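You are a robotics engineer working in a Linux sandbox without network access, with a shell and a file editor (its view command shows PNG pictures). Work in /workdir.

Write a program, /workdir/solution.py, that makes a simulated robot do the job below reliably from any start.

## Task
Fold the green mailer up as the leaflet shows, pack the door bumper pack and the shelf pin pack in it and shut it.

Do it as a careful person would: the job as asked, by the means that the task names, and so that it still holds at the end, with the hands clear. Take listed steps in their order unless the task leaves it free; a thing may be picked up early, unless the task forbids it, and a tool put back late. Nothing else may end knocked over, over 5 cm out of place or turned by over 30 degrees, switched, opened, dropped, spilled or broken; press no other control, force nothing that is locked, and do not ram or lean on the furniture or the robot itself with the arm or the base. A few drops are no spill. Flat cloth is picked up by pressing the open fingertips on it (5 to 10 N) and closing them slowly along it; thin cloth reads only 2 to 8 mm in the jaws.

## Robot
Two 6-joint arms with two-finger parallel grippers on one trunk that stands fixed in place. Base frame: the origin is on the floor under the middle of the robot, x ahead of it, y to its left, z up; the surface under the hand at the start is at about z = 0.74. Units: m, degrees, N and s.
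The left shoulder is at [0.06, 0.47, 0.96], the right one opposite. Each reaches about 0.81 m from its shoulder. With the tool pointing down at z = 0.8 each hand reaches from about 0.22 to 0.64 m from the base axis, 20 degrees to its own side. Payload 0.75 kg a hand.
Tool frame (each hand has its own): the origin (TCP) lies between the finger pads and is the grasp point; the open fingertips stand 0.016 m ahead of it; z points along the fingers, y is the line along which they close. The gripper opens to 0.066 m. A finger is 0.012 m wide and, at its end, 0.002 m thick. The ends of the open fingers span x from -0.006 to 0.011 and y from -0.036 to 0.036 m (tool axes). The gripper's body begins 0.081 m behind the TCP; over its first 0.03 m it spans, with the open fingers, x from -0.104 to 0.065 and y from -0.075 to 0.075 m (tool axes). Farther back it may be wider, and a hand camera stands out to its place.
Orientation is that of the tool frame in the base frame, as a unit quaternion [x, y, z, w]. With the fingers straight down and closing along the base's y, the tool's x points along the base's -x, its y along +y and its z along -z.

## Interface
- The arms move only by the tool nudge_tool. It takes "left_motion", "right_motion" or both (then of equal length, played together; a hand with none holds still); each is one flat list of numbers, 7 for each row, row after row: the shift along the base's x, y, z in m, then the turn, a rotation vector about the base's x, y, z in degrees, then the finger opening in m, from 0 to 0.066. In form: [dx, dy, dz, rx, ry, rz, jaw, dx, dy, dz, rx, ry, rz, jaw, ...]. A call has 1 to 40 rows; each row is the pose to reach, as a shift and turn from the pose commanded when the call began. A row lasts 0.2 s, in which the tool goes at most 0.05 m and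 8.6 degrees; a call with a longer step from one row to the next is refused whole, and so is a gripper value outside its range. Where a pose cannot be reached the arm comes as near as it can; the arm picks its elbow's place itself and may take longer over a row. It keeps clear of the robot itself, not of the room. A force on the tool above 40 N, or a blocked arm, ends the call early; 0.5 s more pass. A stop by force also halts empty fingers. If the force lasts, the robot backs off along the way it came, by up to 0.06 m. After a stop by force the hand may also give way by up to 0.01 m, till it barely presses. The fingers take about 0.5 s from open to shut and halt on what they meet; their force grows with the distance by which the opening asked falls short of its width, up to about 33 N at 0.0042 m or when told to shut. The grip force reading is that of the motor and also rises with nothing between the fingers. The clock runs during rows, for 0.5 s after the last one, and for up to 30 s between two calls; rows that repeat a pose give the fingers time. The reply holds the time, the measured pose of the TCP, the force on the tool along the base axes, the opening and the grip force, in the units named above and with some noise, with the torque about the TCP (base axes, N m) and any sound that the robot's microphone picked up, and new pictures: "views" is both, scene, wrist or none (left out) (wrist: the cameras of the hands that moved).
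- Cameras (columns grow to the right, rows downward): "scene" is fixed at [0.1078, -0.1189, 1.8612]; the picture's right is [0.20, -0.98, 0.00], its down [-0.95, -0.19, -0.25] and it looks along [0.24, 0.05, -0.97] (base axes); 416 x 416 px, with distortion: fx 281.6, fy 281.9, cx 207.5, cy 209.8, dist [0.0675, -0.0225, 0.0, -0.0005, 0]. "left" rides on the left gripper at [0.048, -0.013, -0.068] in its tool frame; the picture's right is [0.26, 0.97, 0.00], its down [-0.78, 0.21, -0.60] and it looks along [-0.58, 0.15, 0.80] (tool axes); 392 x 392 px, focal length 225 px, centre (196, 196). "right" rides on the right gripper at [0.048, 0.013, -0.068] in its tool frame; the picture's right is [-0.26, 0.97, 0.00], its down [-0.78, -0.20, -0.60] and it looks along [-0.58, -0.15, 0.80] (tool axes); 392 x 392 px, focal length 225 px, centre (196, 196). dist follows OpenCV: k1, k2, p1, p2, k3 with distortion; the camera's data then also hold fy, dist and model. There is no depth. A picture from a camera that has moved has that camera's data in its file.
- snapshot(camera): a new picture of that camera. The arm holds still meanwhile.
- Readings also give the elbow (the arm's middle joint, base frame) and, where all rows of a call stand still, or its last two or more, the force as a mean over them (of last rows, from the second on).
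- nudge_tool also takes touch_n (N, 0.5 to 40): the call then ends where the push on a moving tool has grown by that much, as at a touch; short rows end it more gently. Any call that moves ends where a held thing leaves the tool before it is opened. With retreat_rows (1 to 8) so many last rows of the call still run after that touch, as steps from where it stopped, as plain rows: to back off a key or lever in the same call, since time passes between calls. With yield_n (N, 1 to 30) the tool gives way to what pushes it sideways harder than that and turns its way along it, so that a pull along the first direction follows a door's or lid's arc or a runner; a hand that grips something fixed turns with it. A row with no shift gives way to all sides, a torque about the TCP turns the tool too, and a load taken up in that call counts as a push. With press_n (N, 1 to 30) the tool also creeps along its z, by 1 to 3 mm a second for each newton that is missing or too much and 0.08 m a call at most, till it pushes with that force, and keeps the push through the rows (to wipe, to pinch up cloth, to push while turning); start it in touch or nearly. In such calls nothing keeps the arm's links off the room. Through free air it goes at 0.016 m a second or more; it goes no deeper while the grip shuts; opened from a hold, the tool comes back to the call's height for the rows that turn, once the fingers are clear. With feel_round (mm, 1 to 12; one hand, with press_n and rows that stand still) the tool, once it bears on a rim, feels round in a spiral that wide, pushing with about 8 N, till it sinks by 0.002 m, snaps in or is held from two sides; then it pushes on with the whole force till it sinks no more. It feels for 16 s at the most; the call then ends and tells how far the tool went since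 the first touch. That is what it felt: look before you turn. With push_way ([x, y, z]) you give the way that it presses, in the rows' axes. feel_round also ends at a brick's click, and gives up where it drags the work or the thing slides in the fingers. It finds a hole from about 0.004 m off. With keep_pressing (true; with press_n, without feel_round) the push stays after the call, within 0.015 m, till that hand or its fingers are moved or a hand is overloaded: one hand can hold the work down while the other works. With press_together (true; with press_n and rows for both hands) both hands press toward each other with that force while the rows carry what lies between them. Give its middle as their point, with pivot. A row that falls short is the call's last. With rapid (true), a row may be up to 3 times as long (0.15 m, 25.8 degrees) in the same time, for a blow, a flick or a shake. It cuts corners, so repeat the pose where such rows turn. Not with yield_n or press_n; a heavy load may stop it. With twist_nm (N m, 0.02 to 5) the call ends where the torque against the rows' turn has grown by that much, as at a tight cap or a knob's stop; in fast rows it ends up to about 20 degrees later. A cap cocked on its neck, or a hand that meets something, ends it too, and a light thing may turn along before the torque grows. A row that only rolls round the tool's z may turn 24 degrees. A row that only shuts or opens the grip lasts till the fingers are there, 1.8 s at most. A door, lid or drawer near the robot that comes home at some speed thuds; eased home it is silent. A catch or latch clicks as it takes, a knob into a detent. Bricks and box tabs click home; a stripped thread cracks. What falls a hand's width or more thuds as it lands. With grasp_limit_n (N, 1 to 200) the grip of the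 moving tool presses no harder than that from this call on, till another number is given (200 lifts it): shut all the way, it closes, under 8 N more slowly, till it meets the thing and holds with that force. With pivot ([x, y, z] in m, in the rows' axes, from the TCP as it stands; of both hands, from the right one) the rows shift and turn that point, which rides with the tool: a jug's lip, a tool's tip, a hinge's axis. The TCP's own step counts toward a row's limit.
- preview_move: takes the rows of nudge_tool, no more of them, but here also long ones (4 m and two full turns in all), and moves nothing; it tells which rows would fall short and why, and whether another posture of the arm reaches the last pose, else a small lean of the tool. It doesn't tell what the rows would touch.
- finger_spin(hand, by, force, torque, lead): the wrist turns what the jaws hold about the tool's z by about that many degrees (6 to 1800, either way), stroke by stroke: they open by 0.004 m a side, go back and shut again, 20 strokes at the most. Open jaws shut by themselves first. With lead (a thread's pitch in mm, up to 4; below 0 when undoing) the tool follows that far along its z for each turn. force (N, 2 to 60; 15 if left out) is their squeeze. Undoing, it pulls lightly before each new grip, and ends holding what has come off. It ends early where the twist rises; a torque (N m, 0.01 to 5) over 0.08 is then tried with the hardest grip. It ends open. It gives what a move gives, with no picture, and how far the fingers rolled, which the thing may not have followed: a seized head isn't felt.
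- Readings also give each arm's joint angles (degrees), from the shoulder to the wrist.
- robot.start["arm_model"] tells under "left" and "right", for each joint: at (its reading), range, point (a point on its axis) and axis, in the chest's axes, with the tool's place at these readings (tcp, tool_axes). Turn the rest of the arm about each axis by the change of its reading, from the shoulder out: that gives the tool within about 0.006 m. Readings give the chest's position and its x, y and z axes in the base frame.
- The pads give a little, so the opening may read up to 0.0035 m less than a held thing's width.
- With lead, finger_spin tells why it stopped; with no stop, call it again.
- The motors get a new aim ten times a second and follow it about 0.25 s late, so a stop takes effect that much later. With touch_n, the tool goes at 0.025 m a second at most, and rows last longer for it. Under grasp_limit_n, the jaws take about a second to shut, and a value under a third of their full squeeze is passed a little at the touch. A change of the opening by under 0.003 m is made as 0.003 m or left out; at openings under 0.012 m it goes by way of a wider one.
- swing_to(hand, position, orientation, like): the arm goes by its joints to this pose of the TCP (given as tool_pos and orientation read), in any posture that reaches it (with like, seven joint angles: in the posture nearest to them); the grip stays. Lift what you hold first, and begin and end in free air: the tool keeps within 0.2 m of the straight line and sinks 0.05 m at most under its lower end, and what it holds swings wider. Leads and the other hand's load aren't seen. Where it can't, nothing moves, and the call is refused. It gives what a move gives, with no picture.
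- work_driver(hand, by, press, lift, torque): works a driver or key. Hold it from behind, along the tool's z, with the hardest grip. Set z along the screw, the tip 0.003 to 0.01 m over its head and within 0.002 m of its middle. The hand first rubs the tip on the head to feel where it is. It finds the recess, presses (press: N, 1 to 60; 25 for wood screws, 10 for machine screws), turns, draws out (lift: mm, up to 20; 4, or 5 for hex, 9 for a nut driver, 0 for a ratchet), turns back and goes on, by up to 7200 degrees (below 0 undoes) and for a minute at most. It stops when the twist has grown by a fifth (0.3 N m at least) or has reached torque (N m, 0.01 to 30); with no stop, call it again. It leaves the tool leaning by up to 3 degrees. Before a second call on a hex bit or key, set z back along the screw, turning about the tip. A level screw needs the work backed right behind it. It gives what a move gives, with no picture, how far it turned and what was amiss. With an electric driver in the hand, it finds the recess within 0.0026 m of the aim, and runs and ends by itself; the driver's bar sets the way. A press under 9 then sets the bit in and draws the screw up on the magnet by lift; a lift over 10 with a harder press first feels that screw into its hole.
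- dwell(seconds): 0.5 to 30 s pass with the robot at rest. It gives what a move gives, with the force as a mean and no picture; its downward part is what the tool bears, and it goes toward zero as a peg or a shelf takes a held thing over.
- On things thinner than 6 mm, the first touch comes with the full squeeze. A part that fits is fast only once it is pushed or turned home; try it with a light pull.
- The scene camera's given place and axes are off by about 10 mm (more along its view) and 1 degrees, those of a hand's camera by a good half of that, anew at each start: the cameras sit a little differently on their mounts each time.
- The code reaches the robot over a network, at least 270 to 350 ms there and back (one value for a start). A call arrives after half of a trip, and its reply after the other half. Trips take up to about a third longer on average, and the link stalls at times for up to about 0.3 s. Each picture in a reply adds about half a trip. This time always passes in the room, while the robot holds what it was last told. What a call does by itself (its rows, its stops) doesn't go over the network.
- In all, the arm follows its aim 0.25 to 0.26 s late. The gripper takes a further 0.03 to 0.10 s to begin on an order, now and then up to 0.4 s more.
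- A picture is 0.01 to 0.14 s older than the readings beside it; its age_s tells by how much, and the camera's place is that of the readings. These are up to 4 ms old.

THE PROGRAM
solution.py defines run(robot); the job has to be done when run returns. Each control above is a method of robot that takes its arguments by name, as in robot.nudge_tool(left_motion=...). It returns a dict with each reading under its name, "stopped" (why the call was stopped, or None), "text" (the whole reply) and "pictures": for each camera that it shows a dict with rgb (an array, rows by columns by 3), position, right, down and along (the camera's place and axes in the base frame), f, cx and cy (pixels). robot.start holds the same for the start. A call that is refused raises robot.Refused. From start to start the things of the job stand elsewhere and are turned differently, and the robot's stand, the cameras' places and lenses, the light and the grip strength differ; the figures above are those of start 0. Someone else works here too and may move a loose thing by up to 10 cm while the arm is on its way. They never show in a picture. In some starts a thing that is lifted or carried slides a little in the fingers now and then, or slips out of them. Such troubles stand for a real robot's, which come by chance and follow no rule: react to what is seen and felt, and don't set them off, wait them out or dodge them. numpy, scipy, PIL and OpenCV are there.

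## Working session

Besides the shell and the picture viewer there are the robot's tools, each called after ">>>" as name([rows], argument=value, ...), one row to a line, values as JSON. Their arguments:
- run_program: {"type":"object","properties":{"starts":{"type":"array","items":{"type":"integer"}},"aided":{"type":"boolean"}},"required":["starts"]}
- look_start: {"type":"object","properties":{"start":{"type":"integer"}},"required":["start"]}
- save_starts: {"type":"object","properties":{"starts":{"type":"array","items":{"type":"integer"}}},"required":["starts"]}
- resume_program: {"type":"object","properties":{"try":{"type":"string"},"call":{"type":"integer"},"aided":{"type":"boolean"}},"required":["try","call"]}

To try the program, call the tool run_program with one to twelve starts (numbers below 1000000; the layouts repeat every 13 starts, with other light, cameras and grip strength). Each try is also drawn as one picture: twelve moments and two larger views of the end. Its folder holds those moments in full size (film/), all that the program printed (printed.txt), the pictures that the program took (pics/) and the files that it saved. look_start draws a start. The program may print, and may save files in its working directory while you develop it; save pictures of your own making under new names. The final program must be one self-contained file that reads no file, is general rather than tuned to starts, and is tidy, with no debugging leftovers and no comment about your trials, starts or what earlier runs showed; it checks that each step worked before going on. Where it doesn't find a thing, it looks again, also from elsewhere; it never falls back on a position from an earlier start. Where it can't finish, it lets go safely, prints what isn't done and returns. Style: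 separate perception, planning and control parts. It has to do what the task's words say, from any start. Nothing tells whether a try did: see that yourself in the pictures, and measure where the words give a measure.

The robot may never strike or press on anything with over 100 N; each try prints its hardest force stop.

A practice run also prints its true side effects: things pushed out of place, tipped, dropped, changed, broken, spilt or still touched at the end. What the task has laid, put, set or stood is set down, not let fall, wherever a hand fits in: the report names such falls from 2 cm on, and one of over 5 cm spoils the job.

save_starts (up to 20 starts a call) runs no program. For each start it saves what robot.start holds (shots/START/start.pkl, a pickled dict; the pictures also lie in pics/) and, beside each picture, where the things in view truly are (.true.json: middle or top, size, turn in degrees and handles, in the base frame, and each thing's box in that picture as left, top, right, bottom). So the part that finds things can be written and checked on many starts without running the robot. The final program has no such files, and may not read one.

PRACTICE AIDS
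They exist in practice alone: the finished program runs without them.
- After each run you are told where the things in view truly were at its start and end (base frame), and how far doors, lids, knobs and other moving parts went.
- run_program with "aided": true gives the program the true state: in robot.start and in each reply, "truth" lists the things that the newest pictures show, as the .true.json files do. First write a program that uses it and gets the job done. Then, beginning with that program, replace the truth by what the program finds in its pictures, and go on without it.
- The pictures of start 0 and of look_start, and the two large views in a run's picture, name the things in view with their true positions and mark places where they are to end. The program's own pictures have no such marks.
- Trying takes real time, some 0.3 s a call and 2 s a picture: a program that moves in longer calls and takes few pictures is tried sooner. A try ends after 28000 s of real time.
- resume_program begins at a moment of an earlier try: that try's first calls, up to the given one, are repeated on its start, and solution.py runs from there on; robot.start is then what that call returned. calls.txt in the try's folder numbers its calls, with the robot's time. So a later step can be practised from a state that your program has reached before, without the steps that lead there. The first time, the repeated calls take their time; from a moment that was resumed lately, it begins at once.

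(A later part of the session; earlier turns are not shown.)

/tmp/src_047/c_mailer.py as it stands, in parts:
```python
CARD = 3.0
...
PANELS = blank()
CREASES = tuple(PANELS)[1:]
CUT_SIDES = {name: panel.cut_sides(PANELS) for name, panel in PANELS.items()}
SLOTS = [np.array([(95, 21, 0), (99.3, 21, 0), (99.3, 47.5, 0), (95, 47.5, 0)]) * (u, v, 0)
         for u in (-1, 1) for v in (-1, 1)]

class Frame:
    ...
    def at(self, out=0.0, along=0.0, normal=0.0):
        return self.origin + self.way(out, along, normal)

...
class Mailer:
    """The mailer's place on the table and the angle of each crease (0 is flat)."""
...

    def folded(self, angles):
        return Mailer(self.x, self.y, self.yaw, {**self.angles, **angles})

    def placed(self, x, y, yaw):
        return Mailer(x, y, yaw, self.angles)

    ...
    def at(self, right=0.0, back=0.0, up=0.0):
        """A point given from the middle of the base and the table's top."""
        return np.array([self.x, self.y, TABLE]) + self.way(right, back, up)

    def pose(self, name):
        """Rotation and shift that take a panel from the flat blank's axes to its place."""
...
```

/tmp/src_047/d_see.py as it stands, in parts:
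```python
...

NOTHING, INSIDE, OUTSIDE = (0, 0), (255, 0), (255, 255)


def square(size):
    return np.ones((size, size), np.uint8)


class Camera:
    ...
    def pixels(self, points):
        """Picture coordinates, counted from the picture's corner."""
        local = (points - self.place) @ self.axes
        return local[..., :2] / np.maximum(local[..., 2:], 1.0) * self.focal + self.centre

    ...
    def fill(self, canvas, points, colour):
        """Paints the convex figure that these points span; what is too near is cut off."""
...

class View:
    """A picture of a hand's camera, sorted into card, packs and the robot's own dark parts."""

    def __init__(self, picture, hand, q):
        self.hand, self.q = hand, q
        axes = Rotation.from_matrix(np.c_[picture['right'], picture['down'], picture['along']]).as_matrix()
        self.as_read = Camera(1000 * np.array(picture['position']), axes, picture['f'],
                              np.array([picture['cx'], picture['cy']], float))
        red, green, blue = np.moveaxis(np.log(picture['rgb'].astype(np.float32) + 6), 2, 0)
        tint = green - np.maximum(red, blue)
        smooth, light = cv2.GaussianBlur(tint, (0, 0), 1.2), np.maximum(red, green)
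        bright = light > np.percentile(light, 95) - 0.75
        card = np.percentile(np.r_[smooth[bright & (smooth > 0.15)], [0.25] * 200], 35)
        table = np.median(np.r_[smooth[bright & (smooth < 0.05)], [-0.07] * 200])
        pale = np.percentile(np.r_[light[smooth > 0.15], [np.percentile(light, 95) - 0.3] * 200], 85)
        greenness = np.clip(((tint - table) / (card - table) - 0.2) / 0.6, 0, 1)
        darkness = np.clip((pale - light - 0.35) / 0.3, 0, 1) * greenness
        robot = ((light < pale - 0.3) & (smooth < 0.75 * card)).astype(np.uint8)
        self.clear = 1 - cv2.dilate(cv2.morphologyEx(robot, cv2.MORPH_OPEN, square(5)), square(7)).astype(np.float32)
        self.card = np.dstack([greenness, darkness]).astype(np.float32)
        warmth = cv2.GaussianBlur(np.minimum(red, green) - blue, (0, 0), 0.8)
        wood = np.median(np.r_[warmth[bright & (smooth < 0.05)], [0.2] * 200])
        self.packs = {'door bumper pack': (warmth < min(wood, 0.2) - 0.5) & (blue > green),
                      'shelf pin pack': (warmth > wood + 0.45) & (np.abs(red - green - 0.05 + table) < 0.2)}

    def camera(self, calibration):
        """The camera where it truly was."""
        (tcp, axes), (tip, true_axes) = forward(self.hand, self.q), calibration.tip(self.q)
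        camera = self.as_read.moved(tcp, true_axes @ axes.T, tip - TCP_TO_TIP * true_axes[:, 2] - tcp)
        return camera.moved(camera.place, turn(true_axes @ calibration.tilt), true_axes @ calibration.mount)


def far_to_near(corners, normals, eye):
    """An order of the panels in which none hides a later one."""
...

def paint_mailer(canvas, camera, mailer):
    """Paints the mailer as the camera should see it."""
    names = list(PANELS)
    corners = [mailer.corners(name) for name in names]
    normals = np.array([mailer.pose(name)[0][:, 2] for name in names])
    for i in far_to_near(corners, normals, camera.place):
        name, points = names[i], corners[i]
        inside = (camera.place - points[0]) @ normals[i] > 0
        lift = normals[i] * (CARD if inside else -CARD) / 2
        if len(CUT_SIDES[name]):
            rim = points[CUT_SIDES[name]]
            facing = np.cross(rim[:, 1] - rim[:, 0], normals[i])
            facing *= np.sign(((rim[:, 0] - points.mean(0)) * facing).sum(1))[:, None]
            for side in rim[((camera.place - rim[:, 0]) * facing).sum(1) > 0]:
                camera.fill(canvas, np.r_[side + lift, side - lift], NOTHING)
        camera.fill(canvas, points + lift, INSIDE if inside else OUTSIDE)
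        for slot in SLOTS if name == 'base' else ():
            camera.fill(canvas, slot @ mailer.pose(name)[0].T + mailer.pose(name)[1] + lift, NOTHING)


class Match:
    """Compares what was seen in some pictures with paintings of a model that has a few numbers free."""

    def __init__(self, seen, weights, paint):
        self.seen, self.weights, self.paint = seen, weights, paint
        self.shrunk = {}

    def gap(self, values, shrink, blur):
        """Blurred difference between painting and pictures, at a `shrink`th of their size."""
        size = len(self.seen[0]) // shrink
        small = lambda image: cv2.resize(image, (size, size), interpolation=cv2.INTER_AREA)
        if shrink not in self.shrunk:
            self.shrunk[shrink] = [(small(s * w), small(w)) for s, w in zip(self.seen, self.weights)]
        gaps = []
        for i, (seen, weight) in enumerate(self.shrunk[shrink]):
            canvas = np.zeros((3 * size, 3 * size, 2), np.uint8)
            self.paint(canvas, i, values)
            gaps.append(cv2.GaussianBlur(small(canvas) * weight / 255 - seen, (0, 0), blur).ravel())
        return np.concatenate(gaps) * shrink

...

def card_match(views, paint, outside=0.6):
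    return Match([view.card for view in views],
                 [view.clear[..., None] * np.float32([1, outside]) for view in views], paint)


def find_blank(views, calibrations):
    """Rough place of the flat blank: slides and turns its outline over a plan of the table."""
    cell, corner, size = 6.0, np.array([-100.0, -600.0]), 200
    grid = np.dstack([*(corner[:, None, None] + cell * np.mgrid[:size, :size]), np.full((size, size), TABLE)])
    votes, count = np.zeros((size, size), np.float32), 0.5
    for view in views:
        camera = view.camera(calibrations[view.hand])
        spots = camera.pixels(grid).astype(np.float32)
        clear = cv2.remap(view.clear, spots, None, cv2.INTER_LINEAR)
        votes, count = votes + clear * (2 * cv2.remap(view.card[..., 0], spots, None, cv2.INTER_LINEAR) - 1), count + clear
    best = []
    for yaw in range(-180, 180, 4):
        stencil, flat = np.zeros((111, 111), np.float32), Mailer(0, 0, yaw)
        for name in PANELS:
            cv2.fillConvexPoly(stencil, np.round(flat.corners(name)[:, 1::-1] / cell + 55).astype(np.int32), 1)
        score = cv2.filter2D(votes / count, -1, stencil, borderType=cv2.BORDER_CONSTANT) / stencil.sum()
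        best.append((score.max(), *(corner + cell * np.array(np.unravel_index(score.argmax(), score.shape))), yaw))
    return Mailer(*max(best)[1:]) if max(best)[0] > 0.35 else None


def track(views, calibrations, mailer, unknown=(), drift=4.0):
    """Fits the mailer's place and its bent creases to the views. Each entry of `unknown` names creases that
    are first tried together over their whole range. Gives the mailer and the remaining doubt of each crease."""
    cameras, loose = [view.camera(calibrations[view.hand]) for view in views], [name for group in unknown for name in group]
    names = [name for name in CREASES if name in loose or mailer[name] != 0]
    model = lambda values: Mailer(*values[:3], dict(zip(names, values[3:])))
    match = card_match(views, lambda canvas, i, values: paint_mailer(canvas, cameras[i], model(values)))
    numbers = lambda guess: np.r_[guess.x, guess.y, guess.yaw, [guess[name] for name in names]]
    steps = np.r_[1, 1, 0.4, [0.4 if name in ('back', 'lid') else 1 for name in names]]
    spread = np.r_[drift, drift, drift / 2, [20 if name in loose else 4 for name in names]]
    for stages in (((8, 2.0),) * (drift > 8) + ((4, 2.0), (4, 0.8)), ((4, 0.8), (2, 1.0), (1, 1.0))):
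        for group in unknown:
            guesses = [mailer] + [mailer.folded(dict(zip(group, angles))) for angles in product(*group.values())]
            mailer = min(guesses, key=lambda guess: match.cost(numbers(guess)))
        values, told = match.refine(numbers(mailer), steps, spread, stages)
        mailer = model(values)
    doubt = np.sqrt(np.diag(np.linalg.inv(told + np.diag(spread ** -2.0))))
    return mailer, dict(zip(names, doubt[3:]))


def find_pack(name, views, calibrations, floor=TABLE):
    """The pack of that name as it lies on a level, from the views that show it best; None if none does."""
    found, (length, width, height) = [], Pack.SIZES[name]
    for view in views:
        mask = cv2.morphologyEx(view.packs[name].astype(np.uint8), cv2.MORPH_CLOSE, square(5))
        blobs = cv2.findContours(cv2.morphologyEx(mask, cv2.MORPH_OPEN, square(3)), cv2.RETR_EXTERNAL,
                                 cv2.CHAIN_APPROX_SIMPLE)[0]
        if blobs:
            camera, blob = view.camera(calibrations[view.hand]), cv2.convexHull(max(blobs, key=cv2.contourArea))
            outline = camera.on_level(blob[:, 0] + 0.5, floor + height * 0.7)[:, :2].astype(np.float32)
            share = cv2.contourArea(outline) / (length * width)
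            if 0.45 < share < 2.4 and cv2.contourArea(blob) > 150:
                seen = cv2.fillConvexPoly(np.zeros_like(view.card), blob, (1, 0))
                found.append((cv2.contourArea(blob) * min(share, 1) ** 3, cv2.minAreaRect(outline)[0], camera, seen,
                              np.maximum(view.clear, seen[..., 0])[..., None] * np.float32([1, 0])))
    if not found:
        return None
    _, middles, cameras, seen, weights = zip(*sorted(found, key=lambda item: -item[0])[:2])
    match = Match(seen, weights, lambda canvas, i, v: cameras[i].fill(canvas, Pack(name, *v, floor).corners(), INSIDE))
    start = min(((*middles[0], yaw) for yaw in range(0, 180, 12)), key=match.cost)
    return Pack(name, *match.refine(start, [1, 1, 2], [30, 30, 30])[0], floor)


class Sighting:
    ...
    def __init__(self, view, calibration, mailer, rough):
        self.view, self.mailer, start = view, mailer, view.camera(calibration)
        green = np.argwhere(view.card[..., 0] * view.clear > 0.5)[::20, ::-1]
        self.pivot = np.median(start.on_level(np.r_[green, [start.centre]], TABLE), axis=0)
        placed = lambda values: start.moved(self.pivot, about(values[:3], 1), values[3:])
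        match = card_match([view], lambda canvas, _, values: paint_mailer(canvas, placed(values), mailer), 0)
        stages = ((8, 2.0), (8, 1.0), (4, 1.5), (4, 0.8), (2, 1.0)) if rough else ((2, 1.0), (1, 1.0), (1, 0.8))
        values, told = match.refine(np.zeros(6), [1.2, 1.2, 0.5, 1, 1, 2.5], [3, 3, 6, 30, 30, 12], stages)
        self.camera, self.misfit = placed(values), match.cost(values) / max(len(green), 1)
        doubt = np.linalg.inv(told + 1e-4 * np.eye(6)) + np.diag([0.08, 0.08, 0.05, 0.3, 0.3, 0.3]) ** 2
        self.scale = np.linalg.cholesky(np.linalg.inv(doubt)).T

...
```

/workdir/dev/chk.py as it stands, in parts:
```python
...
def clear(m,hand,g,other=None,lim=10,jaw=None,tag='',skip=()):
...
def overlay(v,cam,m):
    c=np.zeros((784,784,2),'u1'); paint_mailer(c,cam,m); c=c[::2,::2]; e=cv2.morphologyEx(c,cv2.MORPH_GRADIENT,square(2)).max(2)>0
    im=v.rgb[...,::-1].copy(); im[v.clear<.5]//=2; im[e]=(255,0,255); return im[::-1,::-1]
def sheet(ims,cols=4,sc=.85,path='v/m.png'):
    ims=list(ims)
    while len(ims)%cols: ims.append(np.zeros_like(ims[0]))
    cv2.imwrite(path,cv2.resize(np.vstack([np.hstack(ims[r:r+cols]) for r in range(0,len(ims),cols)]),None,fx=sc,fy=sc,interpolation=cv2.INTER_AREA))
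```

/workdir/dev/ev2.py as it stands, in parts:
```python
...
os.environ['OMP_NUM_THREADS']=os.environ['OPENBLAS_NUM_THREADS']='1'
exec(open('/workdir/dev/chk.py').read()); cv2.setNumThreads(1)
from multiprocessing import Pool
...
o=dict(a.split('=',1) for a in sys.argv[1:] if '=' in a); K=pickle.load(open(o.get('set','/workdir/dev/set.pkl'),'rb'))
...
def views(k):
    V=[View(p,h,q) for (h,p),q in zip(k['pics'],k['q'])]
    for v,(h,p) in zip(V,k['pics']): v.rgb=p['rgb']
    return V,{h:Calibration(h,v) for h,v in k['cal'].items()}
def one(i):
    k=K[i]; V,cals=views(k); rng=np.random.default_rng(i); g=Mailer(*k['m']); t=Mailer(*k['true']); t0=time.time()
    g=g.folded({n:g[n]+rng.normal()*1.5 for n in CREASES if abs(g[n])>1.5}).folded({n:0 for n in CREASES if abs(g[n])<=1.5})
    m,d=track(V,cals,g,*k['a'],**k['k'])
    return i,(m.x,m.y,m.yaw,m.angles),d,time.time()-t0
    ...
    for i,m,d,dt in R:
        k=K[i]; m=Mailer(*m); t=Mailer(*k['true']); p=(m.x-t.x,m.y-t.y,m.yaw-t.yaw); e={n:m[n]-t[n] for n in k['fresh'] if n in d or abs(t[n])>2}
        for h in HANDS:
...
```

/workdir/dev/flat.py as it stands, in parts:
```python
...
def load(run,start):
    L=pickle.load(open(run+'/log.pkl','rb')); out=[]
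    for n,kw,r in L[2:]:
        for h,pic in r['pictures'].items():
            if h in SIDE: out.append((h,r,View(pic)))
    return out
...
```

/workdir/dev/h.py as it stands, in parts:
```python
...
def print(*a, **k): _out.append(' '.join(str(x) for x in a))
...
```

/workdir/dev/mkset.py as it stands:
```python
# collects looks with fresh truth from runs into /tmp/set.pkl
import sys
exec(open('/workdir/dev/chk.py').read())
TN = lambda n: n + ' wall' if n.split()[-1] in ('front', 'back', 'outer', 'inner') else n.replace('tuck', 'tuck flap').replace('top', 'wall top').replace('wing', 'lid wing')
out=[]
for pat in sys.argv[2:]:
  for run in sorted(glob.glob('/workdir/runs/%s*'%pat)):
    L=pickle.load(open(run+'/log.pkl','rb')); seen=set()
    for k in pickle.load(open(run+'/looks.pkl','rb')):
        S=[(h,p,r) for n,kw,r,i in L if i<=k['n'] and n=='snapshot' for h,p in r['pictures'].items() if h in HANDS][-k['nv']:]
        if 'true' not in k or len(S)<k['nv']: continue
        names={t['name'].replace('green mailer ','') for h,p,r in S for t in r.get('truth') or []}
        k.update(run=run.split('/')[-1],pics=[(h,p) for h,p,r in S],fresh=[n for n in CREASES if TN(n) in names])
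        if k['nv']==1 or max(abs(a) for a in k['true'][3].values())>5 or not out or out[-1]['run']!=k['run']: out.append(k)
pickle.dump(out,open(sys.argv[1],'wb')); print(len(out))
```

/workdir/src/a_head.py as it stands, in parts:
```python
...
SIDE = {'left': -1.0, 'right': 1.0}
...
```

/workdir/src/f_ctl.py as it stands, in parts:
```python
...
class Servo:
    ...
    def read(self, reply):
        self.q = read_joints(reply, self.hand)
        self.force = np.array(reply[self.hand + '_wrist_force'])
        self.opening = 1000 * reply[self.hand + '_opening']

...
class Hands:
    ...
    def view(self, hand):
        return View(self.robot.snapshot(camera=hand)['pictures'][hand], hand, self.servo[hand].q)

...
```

View /workdir/v/m.png

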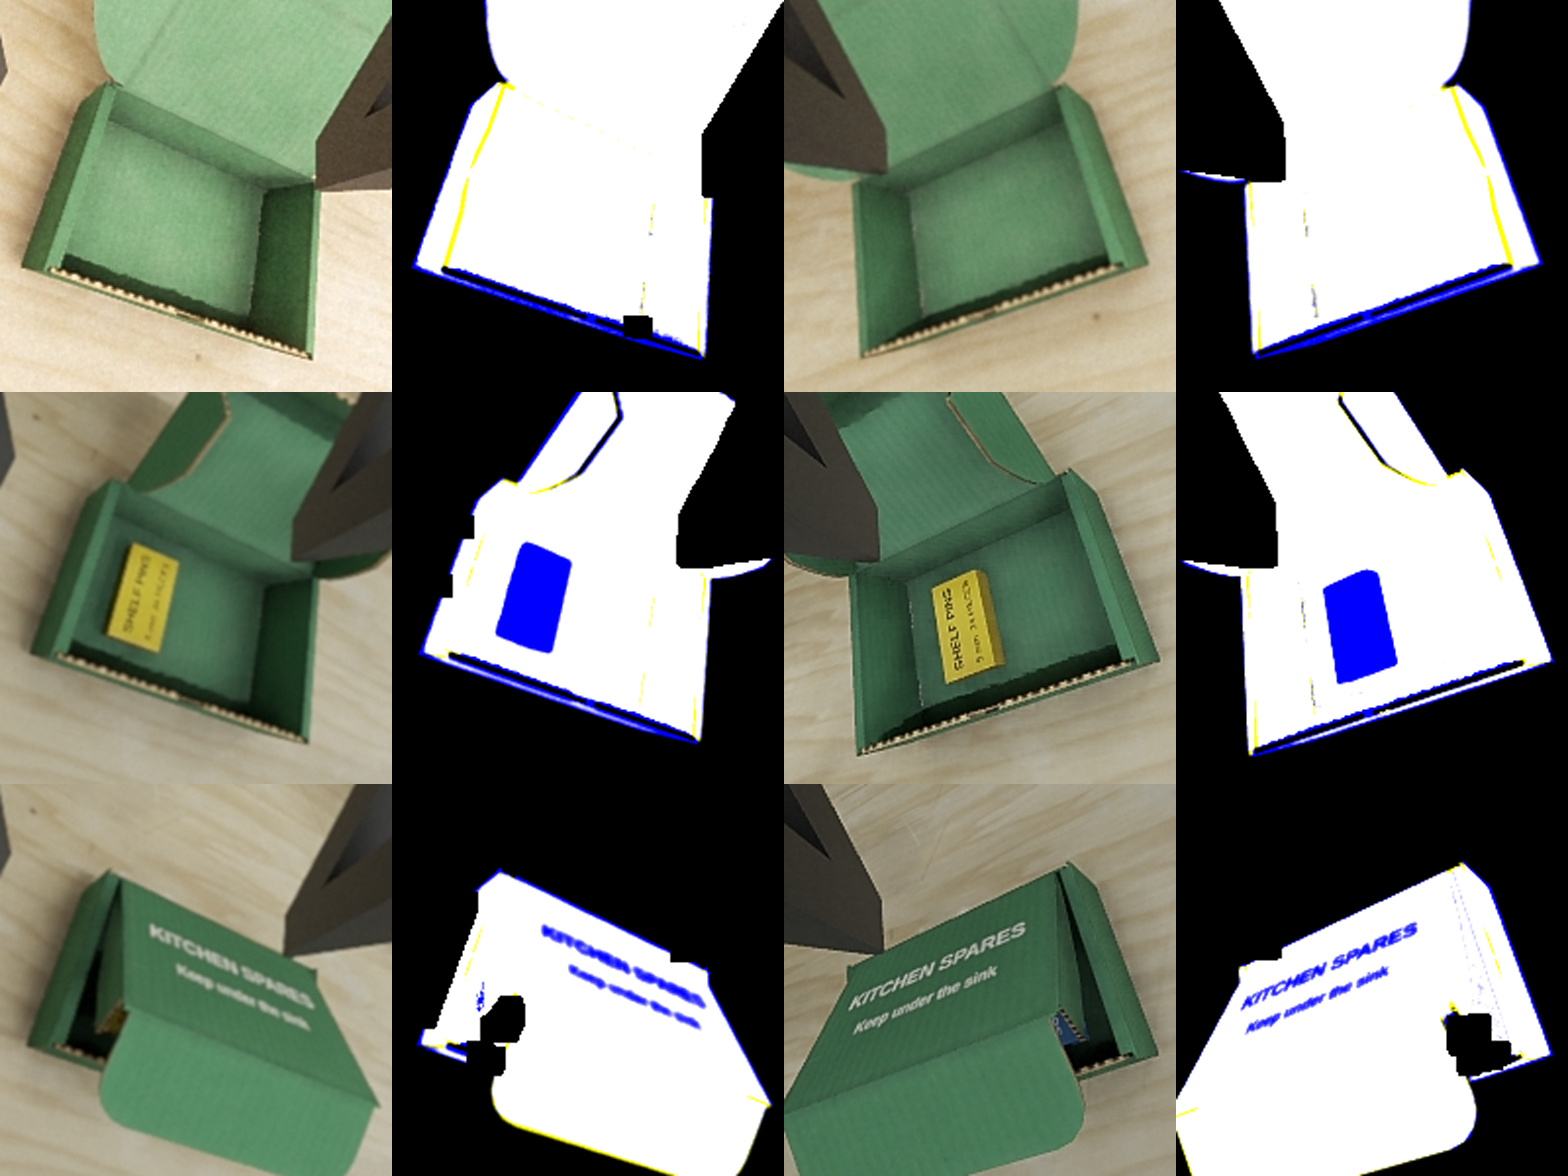

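```bash
cd /workdir && cp -r src /tmp/src_049 && python3 - <<'E'
p='src/d_see.py'; s=open(p).read()
s=s.replace('''NOTHING, INSIDE, OUTSIDE = (0, 0), (255, 0), (255, 255)


def square''','''def square''')
old=s[s.index("        red, green, blue = np.moveaxis(np.log"):s.index("    def camera(self, calibration):")]
s=s.replace(old,'''        red, green, blue = np.moveaxis(np.log(picture['rgb'].astype(np.float32) + 6), 2, 0)
        tint = green - np.maximum(red, blue)
        smooth, light = cv2.GaussianBlur(tint, (0, 0), 1.2), np.maximum(red, green)
        bright = light > np.percentile(light, 95) - 0.75
        card = np.percentile(np.r_[smooth[bright & (smooth > 0.15)], [0.25] * 200], 35)
        table = np.median(np.r_[smooth[bright & (smooth < 0.05)], [-0.07] * 200])
        pale = np.percentile(np.r_[light[smooth > 0.15], [np.percentile(light, 95) - 0.3] * 200], 85)
        self.card = card_share(picture['rgb'], (tint - table) / (card - table))
        warmth = cv2.GaussianBlur(np.minimum(red, green) - blue, (0, 0), 0.8)
        wood = np.median(np.r_[warmth[bright & (smooth < 0.05)], [0.2] * 200])
        self.packs = {'door bumper pack': (warmth < min(wood, 0.2) - 0.5) & (blue > green),
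                      'shelf pin pack': (warmth > wood + 0.45) & (np.abs(red - green - 0.05 + table) < 0.2)}
        robot = ((light < pale - 0.3) & (smooth < 0.75 * card)).astype(np.uint8)
        hidden = robot | np.any(list(self.packs.values()), 0)
        self.clear = 1 - cv2.dilate(cv2.morphologyEx(hidden, cv2.MORPH_OPEN, square(5)), square(7)).astype(np.float32)

''')
s=s.replace('''class View:
''','''def card_share(rgb, greenness):
    """How much of each pixel is card. `greenness` (0 on the table, 1 on card) is blind to shade but favours the
    brighter side of an edge, so along edges the share comes from the green excess of the pixels around."""
    red, green, blue = np.moveaxis(cv2.GaussianBlur(rgb.astype(np.float32), (0, 0), 0.5), 2, 0)
    excess, smooth = green - np.maximum(red, blue), cv2.GaussianBlur(greenness, (0, 0), 0.7)
    sure, bare = (smooth > 0.6).astype(np.float32), (smooth < 0.25).astype(np.float32)
    nearby = lambda image: cv2.GaussianBlur(image, (0, 0), 1.8)
    high, low = (nearby(excess * mask) / (nearby(mask) + 1e-6) for mask in (sure, bare))
    share = np.clip((excess - low) / np.maximum(high - low, 5), 0, 1)
    edge = (nearby(sure) > 0.02) & (nearby(bare) > 0.02)
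    return np.maximum(np.clip((greenness - 0.2) / 0.6, 0, 1), share * edge).astype(np.float32)


class View:
''')
old=s[s.index("def paint_mailer"):s.index("class Match:")]
s=s.replace(old,'''def paint_mailer(canvas, camera, mailer):
    """Paints the mailer as the camera should see it: its faces white, its cut edges black."""
    names = [name for name in PANELS if not mailer.covered(name)]
    corners = [mailer.corners(name) for name in names]
    normals = np.array([mailer.pose(name)[0][:, 2] for name in names])
    for i in far_to_near(corners, normals, camera.place):
        name, points = names[i], corners[i]
        lift = normals[i] * np.sign((camera.place - points[0]) @ normals[i]) * CARD / 2
        camera.fill(canvas, np.r_[points + lift, points - lift], 255)
        if len(CUT_SIDES[name]):
            rim = points[CUT_SIDES[name]]
            facing = np.cross(rim[:, 1] - rim[:, 0], normals[i])
            facing *= np.sign(((rim[:, 0] - points.mean(0)) * facing).sum(1))[:, None]
            for side in rim[((camera.place - rim[:, 0]) * facing).sum(1) > 0]:
                camera.fill(canvas, np.r_[side + lift, side - lift], 0)
            camera.fill(canvas, points + lift, 255)
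        for slot, hand in SLOTS if name == 'base' else ():
            if not mailer.locked(hand):
                camera.fill(canvas, slot @ mailer.pose(name)[0].T + mailer.pose(name)[1] + lift, 0)


''')
s=s.replace("np.zeros((3 * size, 3 * size, 2), np.uint8)","np.zeros((3 * size, 3 * size), np.uint8)")
old=s[s.index("def card_match"):s.index("def find_blank")]
s=s.replace(old,'''def card_match(views, paint):
    return Match([view.card for view in views], [view.clear for view in views], paint)


''')
s=s.replace("view.card[..., 0]","view.card")
s=s.replace("blob, (1, 0))","blob, 1)").replace("np.maximum(view.clear, seen[..., 0])[..., None] * np.float32([1, 0])))","np.maximum(view.clear, cv2.dilate(seen, square(9)))))")
s=s.replace("floor).corners(), INSIDE))","floor).corners(), 255))").replace("paint_mailer(canvas, placed(values), mailer), 0)","paint_mailer(canvas, placed(values), mailer))")
open(p,'w').write(s)
p='src/c_mailer.py'; s=open(p).read()
s=s.replace('''SLOTS = [np.array([(95, 21, 0), (99.3, 21, 0), (99.3, 47.5, 0), (95, 47.5, 0)]) * (u, v, 0)
         for u in (-1, 1) for v in (-1, 1)]''','''SLOTS = [(np.array([(95, 21, 0), (99.3, 21, 0), (99.3, 47.5, 0), (95, 47.5, 0)]) * (SIDE[hand], end, 0), hand)
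         for hand in HANDS for end in (-1, 1)]''')
s=s.replace('''    def folded(self, angles):''','''    def over(self, hand):
        """How far the inner side wall is turned from the outer one."""
        return self[hand + ' top'] + self[hand + ' inner']

    def locked(self, hand):
        return self.over(hand) > 165

    def covered(self, name):
        return name.endswith('ear') and self.locked(name.split()[0])

    def folded(self, angles):''')
open(p,'w').write(s)
p='src/d_see.py'; s=open(p).read()
s=s.replace("names = [name for name in CREASES if name in loose or mailer[name] != 0]","names = [name for name in CREASES if name in loose or mailer[name] != 0 and not mailer.fixed(name)]")
open(p,'w').write(s)
p='src/c_mailer.py'; s=open(p).read()
s=s.replace('''    def folded(self, angles):''','''    def fixed(self, name):
        """Whether locked side walls hold this crease."""
        if name in ('front', 'back'):
            return all(map(self.locked, HANDS))
        return name.split()[-1] in ('ear', 'outer', 'top', 'inner') and self.locked(name.split()[0])

    def folded(self, angles):''')
open(p,'w').write(s)
p='dev/chk.py'; s=open(p).read()
s=s.replace("c=np.zeros((784,784,2),'u1'); paint_mailer(c,cam,m); c=c[::2,::2]; e=cv2.morphologyEx(c,cv2.MORPH_GRADIENT,square(2)).max(2)>0","c=np.zeros((784,784),'u1'); paint_mailer(c,cam,m); c=c[::2,::2]; e=cv2.morphologyEx(c,cv2.MORPH_GRADIENT,square(2))>0")
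open(p,'w').write(s)
p='dev/ev2.py'; s=open(p).read()
s=s.replace("if abs(g[n])>1.5}).folded({n:0 for n in CREASES if abs(g[n])<=1.5})","if abs(g[n])>1.5 and not g.fixed(n)}).folded({n:0 for n in CREASES if abs(g[n])<=1.5})")
s=s.replace("if n in d or abs(t[n])>2}","if n in d or abs(t[n])>2 and not t.fixed(n)}")
open(p,'w').write(s)
E
cat > dev/df.py <<'E'
# df.py i ...: picture and difference to the painted truth (blue: painted only, yellow: seen only)
import sys; I=[int(a) for a in sys.argv[1:] if '=' not in a]
exec(open('/workdir/dev/ev2.py').read().split("if __name__")[0])
ims=[]; z=int(o.get('z',100))
for i in I:
    k=K[i]; V,cals=views(k); t=Mailer(*(one(i)[1] if 'est' in o else k['true']))
    for v in V:
        cam=v.camera(cals[v.hand]); c=np.zeros((1176,1176),'u1'); paint_mailer(c,cam,t); c=cv2.resize(c,(392,392),interpolation=cv2.INTER_AREA)/255
        g=v.card; d=np.dstack([c*v.clear,g*v.clear,g*v.clear])*255+(1-v.clear[...,None])*(0,0,90); x,y=np.clip(cam.pixels(t.at(0,20,40)).astype(int),z,392-z); sl=np.s_[y-z:y+z,x-z:x+z]
        ims+=[cv2.resize(a[sl][::-1,::-1].astype('u1'),(392,392),interpolation=cv2.INTER_CUBIC) for a in (v.rgb[...,::-1],d)]
sheet(ims,4,float(o.get('s',.8)))
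E
python3 dev/ev2.py
```

```text
3 036 4 232 v1 -0.5 1.1 -0.2 front+14(83~4.0) back-4(76~4.0)
4 036 4 238 v1 -0.9 1.1 -0.4 front+10(83~4.0) lid+3(-39~4.0) rfe+8(102~4.0)
6 036 4 258 v1 -1.1 -0.8 0.4 front+14(83~4.0) rfe+10(102~4.0) lov+6(0~0.0)
7 036 4 264 v1 -1.3 -0.9 0.2 front+13(83~4.0) rfe+8(102~4.0)
8 036 4 270 v1 -1.1 -1.2 0.3 front+10(83~4.0) rfe+11(102~4.0) rov+7(0~0.0)
13 038 4 238 v1 -0.4 1.2 -0.4 back-5(81~4.0)
20 038 4 317 v2 -0.1 1.3 -0.2 rfe-82(82~0.0) rbe-82(82~0.0) rov-12(0~0.0)
26 039 4 258 v1 -1.4 -0.8 0.2 back-5(79~4.0)
30 039 4 295 v1 1.1 0.4 0.3 front-4(92~1.8) back+3(87~1.2)
31 039 4 322 v2 0.9 0.9 0.1 rfe-89(89~0.0) rbe-90(90~0.0) rov-9(0~0.0)
32 043 4 295 v1 0.1 0.5 0.1 front-4(92~1.7)
33 043 4 312 v2 8.9 1.2 1.7 lw+6(8~1.5) lov+7(0~0.0)
34 043 4 321 v1 3.9 -5.8 0.4 front-9(91~2.6) back+7(88~1.4) lfe+5(93~2.6)
35 043 4 338 v2 43.4 0.4 -0.8 
36 044 4 360 v2 39.0 -2.2 -0.4 tuck+34(75~0.7) lw+8(-4~2.6)
37 044 4 383 v2 39.9 -1.7 -0.6 tuck+27(75~1.5)
38 044 4 406 v2 37.9 0.4 -0.2 tuck+35(74~1.6) rw-24(72~1.7)
39 044 4 426 v2 40.1 0.4 -0.3 tuck+32(74~2.2) rw-10(72~1.7)
40 044 4 446 v2 39.4 -0.2 -0.2 tuck+28(74~2.5) lw-8(72~1.8) rw-7(72~1.8)
41 046 4 429 v2 39.1 -1.8 -0.2 lid+12(-41~0.6) tuck+36(74~2.0) lw-18(83~1.8) rw-10(72~1.7)
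42 046 4 452 v2 39.1 0.6 -0.3 lid+9(-41~0.4) tuck+19(74~3.1) rw-15(80~1.9)
43 047 4 492 v2 42.8 -7.1 -3.2 lid+39(91~0.9) tuck-14(89~3.4) lw-5(89~1.7) rw-17(88~1.8)
44 047 4 496 v2 32.3 -2.8 0.3 lid+44(91~0.9)
69 048 18 254 v1 0.5 1.1 -0.2 lid+4(-34~4.0)
75 048 18 311 v1 3.2 3.6 -0.3 front-7(91~2.1) back+8(82~2.1) rfe+6(89~2.2)
76 048 18 328 v2 6.8 2.4 1.6 lid-6(-35~0.6) lw+12(8~1.4)
77 048 18 337 v1 6.1 -5.2 1.2 lid+4(-35~4.0) lfe-6(89~2.8)
85 048 19 131 v1 1.0 4.2 -1.0 
86 048 19 137 v1 0.8 3.5 -0.8 
92 048 19 244 v1 0.1 1.1 -0.3 front-4(85~4.0)
98 048 19 301 v1 7.1 1.2 1.4 back-9(83~1.3)
99 048 19 318 v2 6.1 0.9 1.1 lid-4(-35~0.5)
100 048 19 327 v1 0.7 -0.3 -1.2 front-4(91~1.8)
101 048 19 344 v2 41.5 3.1 -3.1 
102 048 19 363 v2 38.5 3.1 -3.0 lid+42(-34~0.7) tuck+34(73~0.8) lw+7(-4~2.3)
103 048 19 382 v2 37.7 0.6 -3.5 tuck+24(73~1.6) lw-35(103~1.4)
104 048 19 401 v2 33.8 4.0 -2.2 lid+19(-35~0.7) tuck+41(73~1.6) lw-18(103~1.4) rw-35(103~1.5)
105 048 19 420 v2 35.7 3.6 -2.4 lid+11(-35~0.6) tuck+33(73~2.1) lw-19(103~1.5) rw-13(103~1.4)
106 048 19 439 v2 35.7 1.5 -1.8 lid+18(-35~0.7) tuck+35(73~1.8) lw-13(103~1.4) rw-10(103~1.3)
107 048 19 466 v2 22.8 1.8 -0.5 lid+71(55~0.2) tuck+32(59~2.2)
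108 048 19 470 v2 24.2 3.3 -1.1 lid+57(55~0.2) rw-6(103~1.4)
109 0.8s lid +7.9±16.7 max 71 | front ear -0.8±10.3 max 89 | back ear -1.6±11.0 max 90 | wing -3.4±8.6 max 35 | x +6.4±13.8 max 43 | y +0.3±1.7 max 7 | yaw -0.2±0.8 max 3 | front +0.7±4.4 max 14 | back +0.3±3.2 max 9 | over +0.6±3.0 max 12 | outer -0.4±1.6 max 4 | tuck +24.6±15.5 max 41
```

```bash
cd /workdir && python3 - <<'E'
p='src/d_see.py'; s=open(p).read()
s=s.replace("model = lambda values: Mailer(*values[:3], dict(zip(names, values[3:])))","model = lambda values, rest=mailer: rest.placed(*values[:3]).folded(dict(zip(names, values[3:])))")
open(p,'w').write(s)
E
python3 dev/ev2.py 'f=i>18'; python3 dev/df.py 34 75 105 85 86 s=.8 z=150
```

```text
20 038 4 317 v2 0.9 -0.6 0.2 rov+32(0~0.0)
26 039 4 258 v1 -1.4 -0.8 0.2 back-5(79~4.0)
30 039 4 295 v1 1.1 0.4 0.3 front-4(92~1.8) back+3(87~1.2)
32 043 4 295 v1 0.1 0.5 0.1 front-4(92~1.7)
34 043 4 321 v1 3.9 -5.8 0.4 front-9(91~2.6) back+7(88~1.4) lfe+5(93~2.6)
36 044 4 360 v2 4.8 0.6 -0.2 lw+7(-4~2.7)
37 044 4 383 v2 4.0 0.2 -0.3 
38 044 4 406 v2 4.7 0.6 -0.2 
39 044 4 426 v2 4.4 0.5 -0.3 
40 044 4 446 v2 5.2 0.5 -0.3 
41 046 4 429 v2 4.5 0.2 -0.5 
42 046 4 452 v2 4.9 0.6 -0.4 lid+4(-41~0.6)
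43 047 4 492 v2 0.1 0.4 -0.7 lid+5(91~2.8) tuck+6(89~4.0)
69 048 18 254 v1 0.5 1.1 -0.2 lid+4(-34~4.0)
75 048 18 311 v1 3.2 3.6 -0.3 front-7(91~2.1) back+8(82~2.1) rfe+6(89~2.2)
77 048 18 337 v1 6.1 -5.2 1.2 lid+4(-35~4.0) lfe-6(89~2.8)
85 048 19 131 v1 1.0 4.2 -1.0 
86 048 19 137 v1 0.8 3.5 -0.8 
92 048 19 244 v1 0.1 1.1 -0.3 front-4(85~4.0)
98 048 19 301 v1 7.1 1.2 1.4 back-9(83~1.3)
100 048 19 327 v1 1.0 0.1 -1.1 front-5(91~1.7)
102 048 19 363 v2 1.1 -0.2 -0.2 lw+5(-4~2.2)
90 0.7s front -0.7±2.4 max 9 | back +0.7±3.4 max 9 | lid +1.2±1.7 max 5 | front ear +0.0±1.7 max 6 | back ear -0.1±1.2 max 4 | outer -0.2±1.4 max 4 | over +1.0±5.1 max 32 | x +0.7±1.7 max 7 | y +0.2±1.3 max 6 | yaw -0.1±0.4 max 1 | wing +0.3±1.8 max 7 | tuck -0.1±1.8 max 6
```

View /workdir/v/m.png

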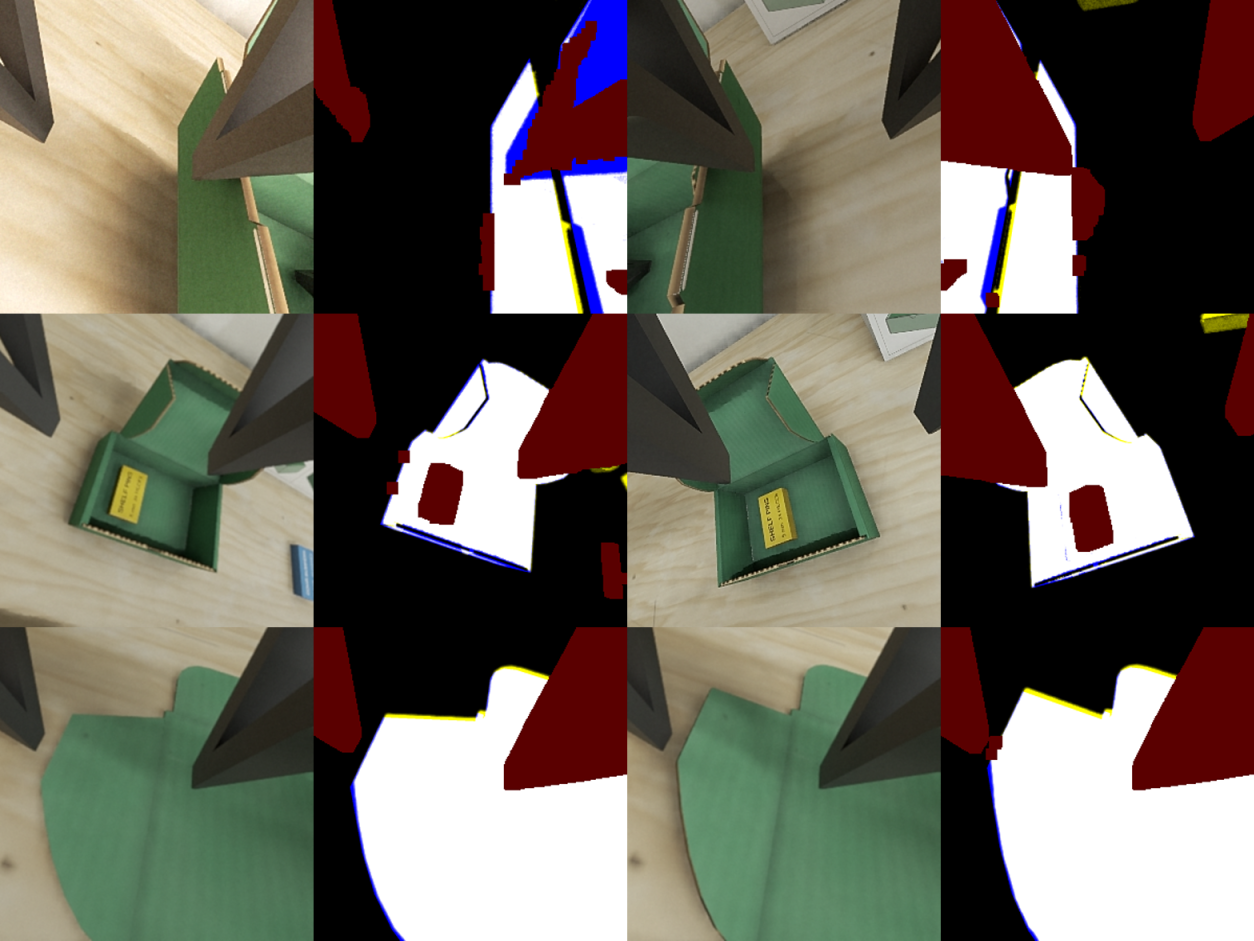

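```bash
cd /workdir
python3 - <<'E'
import pickle,glob
for run in ('043_start4','048_start19','048_start18','047_start4'):
    L=pickle.load(open(f'/workdir/runs/{run}/log.pkl','rb'))
    print(run,[(i,r['heard']) for n,kw,r,i in L if r.get('heard')])
E
grep -h '^cal' runs/048*/out.txt | tr -s ' ' | cut -c1-330; sed -n '/step 4/,$p' runs/048_start19/out.txt | grep -v "^==" | cut -c1-210 | tr -s ' ' | grep -v "^1[0-3][0-9] TRUE" | head -60
```

```text
043_start4 [(303, 'click, click'), (329, 'click, click')]
048_start19 [(309, 'click, click'), (335, 'click, click')]
048_start18 []
047_start4 []
cal [-0.4 -0.1 -0.4 2.5 1.6 -2.1 1.7 2.3 -0.2 -3. -1.4 5.6 0. 0.2 0.2] [ 0.5 -0.1 0.2 -1.3 -0. -3.6 -1.7 -2.3 0.3 1.4 -0.1 2.7 -0.3 -0. -0.1] scatter [1.9 0.8 1.6 0.8 1.3 0.7 1.4 1.3 3.2 1.9 2.7 1.2 3. 1.5] @352 25 -65.5 [(array([ 397. , -297.6]), -2), (array([362.8, 350.8]), 110)]
cal [-0.1 -0.1 0.3 -1.1 0.9 -1.7 -1. 1.5 1.1 -4.4 -2.9 8.8 0. -0.1 0.2] [-0.7 -0. 0.2 3.9 -0.4 -3.3 1. -1.5 3.4 3.6 -5.8 3.7 -0.2 0.1 -0.1] scatter [0.5 1.2 1.8 3.4 1.3 5.1 1.1 1.7 1.4 1.3 1.6 1.4 1.5 2.5] @267 43 -100.7 [(array([ 367.6, -207.1]), 131), (array([570.8, 238.7]), 173)]
cal [-0.8 -0.1 0.2 1.9 1.8 1.8 2.6 1.5 2.1 -1.7 -0.1 -4.7 0.6 0.2 -0.1] [ 0.7 0.1 -0.4 -1.1 -1.1 -0.6 -2.6 -1.5 -0.4 -4.7 -0.7 16.5 -0.1 -0.7 -0. ] scatter [1.2 1. 1.1 1.2 1.1 1.1 1.3 1.1 1.8 2. 2.1 1.6 2.1 0.8] @389 169 -58.2 [(array([ 458.3, -231.1]), 25), (array([517.3, 501.1]), 161)]
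cal [ 0.8 -0. 0.1 -1.2 -2.6 -2.2 -0.9 1.5 1.2 -2. 1.3 -4. 0.2 0.5 0.1] [ 0.2 0.2 -0.5 -0.1 -0.3 -2.1 0.9 -1.5 0.2 -1.5 0.2 -1. -0.8 -0.2 -0.1] scatter [1.1 2. 2.2 0.8 1.1 0.7 1.3 1.3 0.9 2.2 1.4 1.5 0.8 1.6] @324 -82 -81.1 [(array([ 383.3, -386.4]), 28), (array([490.8, 215. ]), 158)]
cal [ 0.1 0.2 -0.3 0.1 0.7 2.1 0.4 -0.7 1. 0.3 3.5 -8.1 -0.4 0.1 -0.2] [ 0.3 0.1 0.2 -1.1 -0.1 1.2 -0.4 0.7 1.3 1.3 -3.7 -3.3 0.2 0.1 0.1] scatter [0.7 1. 0.8 1. 0.9 0.7 1.5 1.3 1. 1.8 0.6 0.9 2.1 0.7] @368 166 -80.8 [(array([ 477.9, -191.1]), 7), (array([603.6, 398.9]), 89)]
cal [-0.4 -0.2 -0.3 3.4 -1.3 -0.2 1. 1.8 -0.4 4.5 1.6 -2.9 0.4 1. -0. ] [ 0.2 0.2 0.3 -1.9 -1. 0.6 -1. -1.8 2.5 -6.1 4.1 17.1 -0.1 -0.4 -0. ] scatter [1. 0.7 0.9 1. 1.6 0.9 1.6 0.4 2.7 0.6 2.2 2. 2.1 1.8] @294 -16 -106.0 [(array([ 416.6, -337.9]), 32), (array([585.6, 246.5]), 138)]
139 pinched @341 36 -89.2 lw=45 | miss [-0.9 1.7 3.3] F [-3.2 -2.9 5.8] op 1.7
148 118 @341 36 -89.2 front=90 back=103 lid=-14 lfe=-28 lw=2 rfe=-28 | miss [-1.1 6.2 6.1] F [ 1.1 4.8 14.4] op 2.6
157 153 @341 36 -88.7 lid=-59 lfe=-28 lbe=-28 rbe=-28 | miss [-0.7 2.2 4. ] F [-4.6 -1.4 19.6] op 1.7
161 held @341 36 -88.7 lid=-61 lfe=-28 lbe=-42 rbe=-42 | miss [-1.2 1.6 4.1] F [-3.7 -0.8 14.1] op 1.7
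167 TRUE @341 36 -88.7 front=90 back=88 lid=-36 lfe=-28 lbe=-20 lw=8 rfe=-28 rbe=-20
177 TRUE @362 12 -90.9 front=90 back=80 lid=-35 lfe=-28 lbe=-20 lw=8 rfe=-28 rbe=-20
188 held @362 11 -90.9 front=90 back=76 lid=-35 lfe=-28 lbe=148 lw=8 rfe=-28 rbe=-20 | miss [-0.1 2.5 2. ] F [-1.1 -1.7 2. ] op 0.0
197 held @362 11 -90.7 front=87 back=76 lid=-35 lfe=154 lbe=88 rfe=-28 rbe=-20 | miss [ 2.2 -4.1 -0.3] F [-1.7 -1.3 1.7] op 0.0
203 TRUE @362 11 -90.9 front=86 back=76 lid=-35 lfe=92 lbe=88 lw=8 rfe=-28 rbe=-20
214 held @362 11 -90.9 front=86 back=74 lid=-35 lfe=92 lbe=88 rfe=-28 rbe=150 | miss [0.6 3.4 1.4] F [ 1.6 -1.6 1.1] op 0.0
223 held @363 12 -90.4 front=85 back=74 lfe=92 lbe=88 rfe=156 rbe=88 | miss [-1.9 -4.6 -0.9] F [ 3.4 -1.5 1.2] op 0.0
229 TRUE @363 12 -90.4 front=85 back=74 lid=-35 lfe=92 lbe=88 lw=8 rfe=93 rbe=88
238 TRUE @363 12 -90.4 front=85 back=74 lid=-35 lfe=92 lbe=88 lw=8 rfe=93 rbe=88
244 TRUE @363 12 -90.4 front=85 back=74 lid=-35 lfe=91 lbe=88 li=12 lw=8 rfe=93 rbe=88
249 held @363 12 -90.4 front=85 back=74 lid=-35 lfe=91 lbe=91 lo=90.5 lt=7 li=21 lw=8 rfe=93 rbe=88 | miss [-0.8 0.4 0.9] F [-3. -2.1 1.8] op 66.0
255 TRUE @363 12 -90.4 front=85 back=74 lid=-35 lfe=91 lbe=88 lo=49 li=13 lw=8 rfe=93 rbe=88
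264 TRUE @363 12 -90.4 front=85 back=74 lid=-35 lfe=91 lbe=88 lo=49 li=13 lw=8 rfe=93 rbe=88
270 TRUE @363 12 -90.4 front=85 back=74 lid=-35 lfe=91 lbe=88 lo=49 li=13 lw=8 rfe=93 rbe=88 rt=4 ri=4
275 held @363 12 -90.4 front=85 back=74 lid=-35 lfe=91 lbe=88 lo=49 rfe=97 rbe=92 ro=90.9 rt=15 ri=12 | miss [-0. -0.6 -1.2] F [ 4.3 -2.9 1.1] op 66.0
281 TRUE @363 12 -90.4 front=85 back=74 lid=-35 lfe=91 lbe=88 lo=49 li=13 lw=8 rfe=93 rbe=88 ro=49 rt=6 ri=5
288 held @363 12 -90.1 front=92 lfe=91 lbe=92 lo=49 li=13 lw=8 rfe=90 rbe=88 ro=49 rt=6 ri=5 | miss [-0.2 0.2 2.1] F [0.9 1.8 0. ] op 0.0
292 TRUE @363 12 -90.2 front=92 back=74 lid=-36 lfe=91 lbe=88 lo=49 li=13 lw=8 rfe=90 rbe=88 ro=49 rt=6 ri=5
301 TRUE @364 12 -90.4 front=92 back=83 lid=-36 lfe=91 lbe=88 lo=49 li=13 lw=8 rfe=90 rbe=88 ro=49 rt=6 ri=5
305 over @364 12 -90.4 front=91 back=85 lid=-36 lfe=91 lbe=88 lo=49 rfe=90 rbe=91 ro=89.2 rt=91.6 ri=54 | miss [-0. 0.7 2.5] F [ 2.7 -1.5 4.3] op 34.0
308 shut @364 12 -90.4 front=91 back=84 lid=-35 lfe=91 lbe=88 lo=49 rbe=90 ro=90.0 rt=69.8 ri=110.2 | miss [1.5 1.1 0.7] F [-1.2 1.4 -5. ] op 8.3
 sound 309 04, 0.0001, 1.0]] heard: click, click
311 pulled @364 12 -90.4 front=91 back=87 lid=-35 lfe=91 lbe=88 lo=49 rbe=90 ro=89.7 rt=82.1 ri=98.3 | miss [ 1.8 -0.9 -6.1] F [-2.3 2.1 10.9] op 8.9
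318 TRUE @364 12 -90.4 front=91 back=88 lid=-35 lfe=91 lbe=88 lo=49 li=13 lw=8 rfe=90 rbe=90 ro=89.6 rt=81.6 ri=97.7
327 TRUE @364 12 -90.2 front=91 back=88 lid=-35 lfe=91 lbe=88 lo=49 li=13 lw=8 rfe=90 rbe=90 ro=89.6 rt=81.6 ri=97.7
331 over @364 12 -90.2 front=91 back=88 lfe=91 lbe=90 lo=88.8 lt=98.0 li=47 lw=8 rbe=90 ro=89.6 rt=81.6 ri=97.7 | miss [0.3 1.5 2.1] F [-2.9 -1.7 1.9] op 34.7
334 shut @364 12 -90.2 front=91 back=88 lfe=90 lbe=90 lo=89.6 lt=72.7 li=99.9 lw=8 rbe=90 ro=89.6 rt=81.6 ri=97.7 | miss [0.9 1.3 0.6] F [ 3.2 2.4 -2.6] op 13.9
 sound 335 5, -0.0001, 1.0]] heard: click, click
337 pulled @364 11 -90.1 front=91 back=89 lfe=90 lbe=90 lo=90.0 lt=81.0 li=99.4 lw=8 rbe=90 ro=89.6 rt=81.6 ri=97.7 | miss [-1.7 1.7 1.1] F [-0.3 -0. 20.5] op 8.6
344 TRUE @364 11 -90.3 front=91 back=89 lid=-35 lfe=90 lbe=90 lo=89.6 lt=80.9 li=98.4 lw=8 rfe=90 rbe=90 ro=89.6 rt=81.6 ri=97.7
357 held @364 11 -90.3 front=91 back=89 lid=-34 tuck=124 lw=-19 rt=81.6 | miss [ 2.2 -0.4 3.4] F [-1.4 -1.3 2.7] op 1.7
363 TRUE @364 11 -90.1 front=91 back=89 lid=-34 tuck=73 lt=80.9 lw=-4 rt=81.6
375 held @365 11 -90.4 front=91 back=89 lid=-36 tuck=73 lt=80.9 lw=172 rt=81.6 | miss [-1. 2. 1.2] F [-3.2 -2. 3.5] op 7.9
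382 TRUE @365 12 -90.4 front=91 back=89 lid=-36 tuck=73 lt=80.9 lw=103 rt=81.6
394 held @366 10 -90.2 front=91 back=90 lid=-36 tuck=73 lt=80.9 rt=81.6 rw=172 | miss [0.8 1.6 0.8] F [ 4.1 -2.6 2.4] op 7.9
401 TRUE @366 10 -90.1 front=91 back=90 lid=-35 tuck=73 lt=81.0 lw=103 rt=81.6 rw=103
403 PACK shelf true [331. 454. 749.] -180.0 0 seen (array([338., 450.]), 0)
413 over @366 10 -90.2 front=91 back=90 lid=-35 tuck=73 lt=81.0 lw=103 rt=81.6 rw=103 | miss [0. 0. 0.] F [-3.1 -3.5 -0.1] op 44.2
417 packed @366 10 -90.2 front=91 back=90 lid=-35 tuck=73 lt=81.0 lw=103 rt=81.6 rw=103 | miss [0. 0. 0.] F [-0. 1.4 -1.7] op 53.1
420 TRUE @366 10 -90.1 front=91 back=90 lid=-35 tuck=73 lt=81.0 lw=103 rt=81.6 rw=103
422 PACK door true [ 357. -369. 749.] 0.0 0 seen (array([ 357., -374.]), 0)
432 over @366 10 -90.0 front=91 back=90 lid=-35 tuck=73 lt=81.0 lw=103 rt=81.6 rw=103 | miss [0. 0. 0.] F [ 4.2 -3.1 -0.4] op 48.8
436 packed @366 10 -90.0 front=91 back=90 lid=-35 tuck=73 lt=81.0 lw=103 rt=81.6 rw=103 | miss [0. 0. 0.] F [-3.4 1.7 -1.5] op 57.8
439 TRUE @366 10 -90.1 front=91 back=90 lid=-35 tuck=73 lt=81.0 lw=103 rt=81.6 rw=103
452 lid @366 11 -90.2 front=90 lid=41 tuck=104 lt=81.0 lw=103 rt=81.6 rw=103 | miss [ 1.3 -1.8 0.2] F [3. 1.3 1.3] op 38.0
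454 lid @372 10 -92.1 front=90 lid=61 tuck=99 lt=81.0 lw=103 rt=81.6 rw=103 | miss [ 1.1 -2.5 -0.9] F [ 0.9 -0.7 4.3] op 38.0
456 lid @373 11 -92.2 front=90 back=91 lid=76 tuck=82 lt=81.0 lw=103 rt=81.6 rw=103 | miss [ 0.2 -0.6 -2.1] F [1. 0.4 4.3] op 38.0
458 lid @370 13 -91.4 front=90 back=91 lid=78 tuck=73 lt=81.0 lw=103 rt=81.6 rw=103 | miss [-1.4 2.3 -2.6] F [-2.2 -0.2 2.1] op 61.1
460 lid @369 11 -91.2 front=91 back=91 lid=86 tuck=52 lt=81.0 lw=103 rt=81.6 rw=103 | miss [0.7 4.6 6.2] F [-7.4 -3.8 16. ] op 64.7
466 TRUE @367 11 -90.6 front=91 back=91 lid=55 tuck=59 lt=81.0 lw=103 rt=81.6 rw=103
470 TRUE @367 11 -90.6 front=91 back=91 lid=55 tuck=59 lt=81.0 lw=103 rt=81.6 rw=103
```

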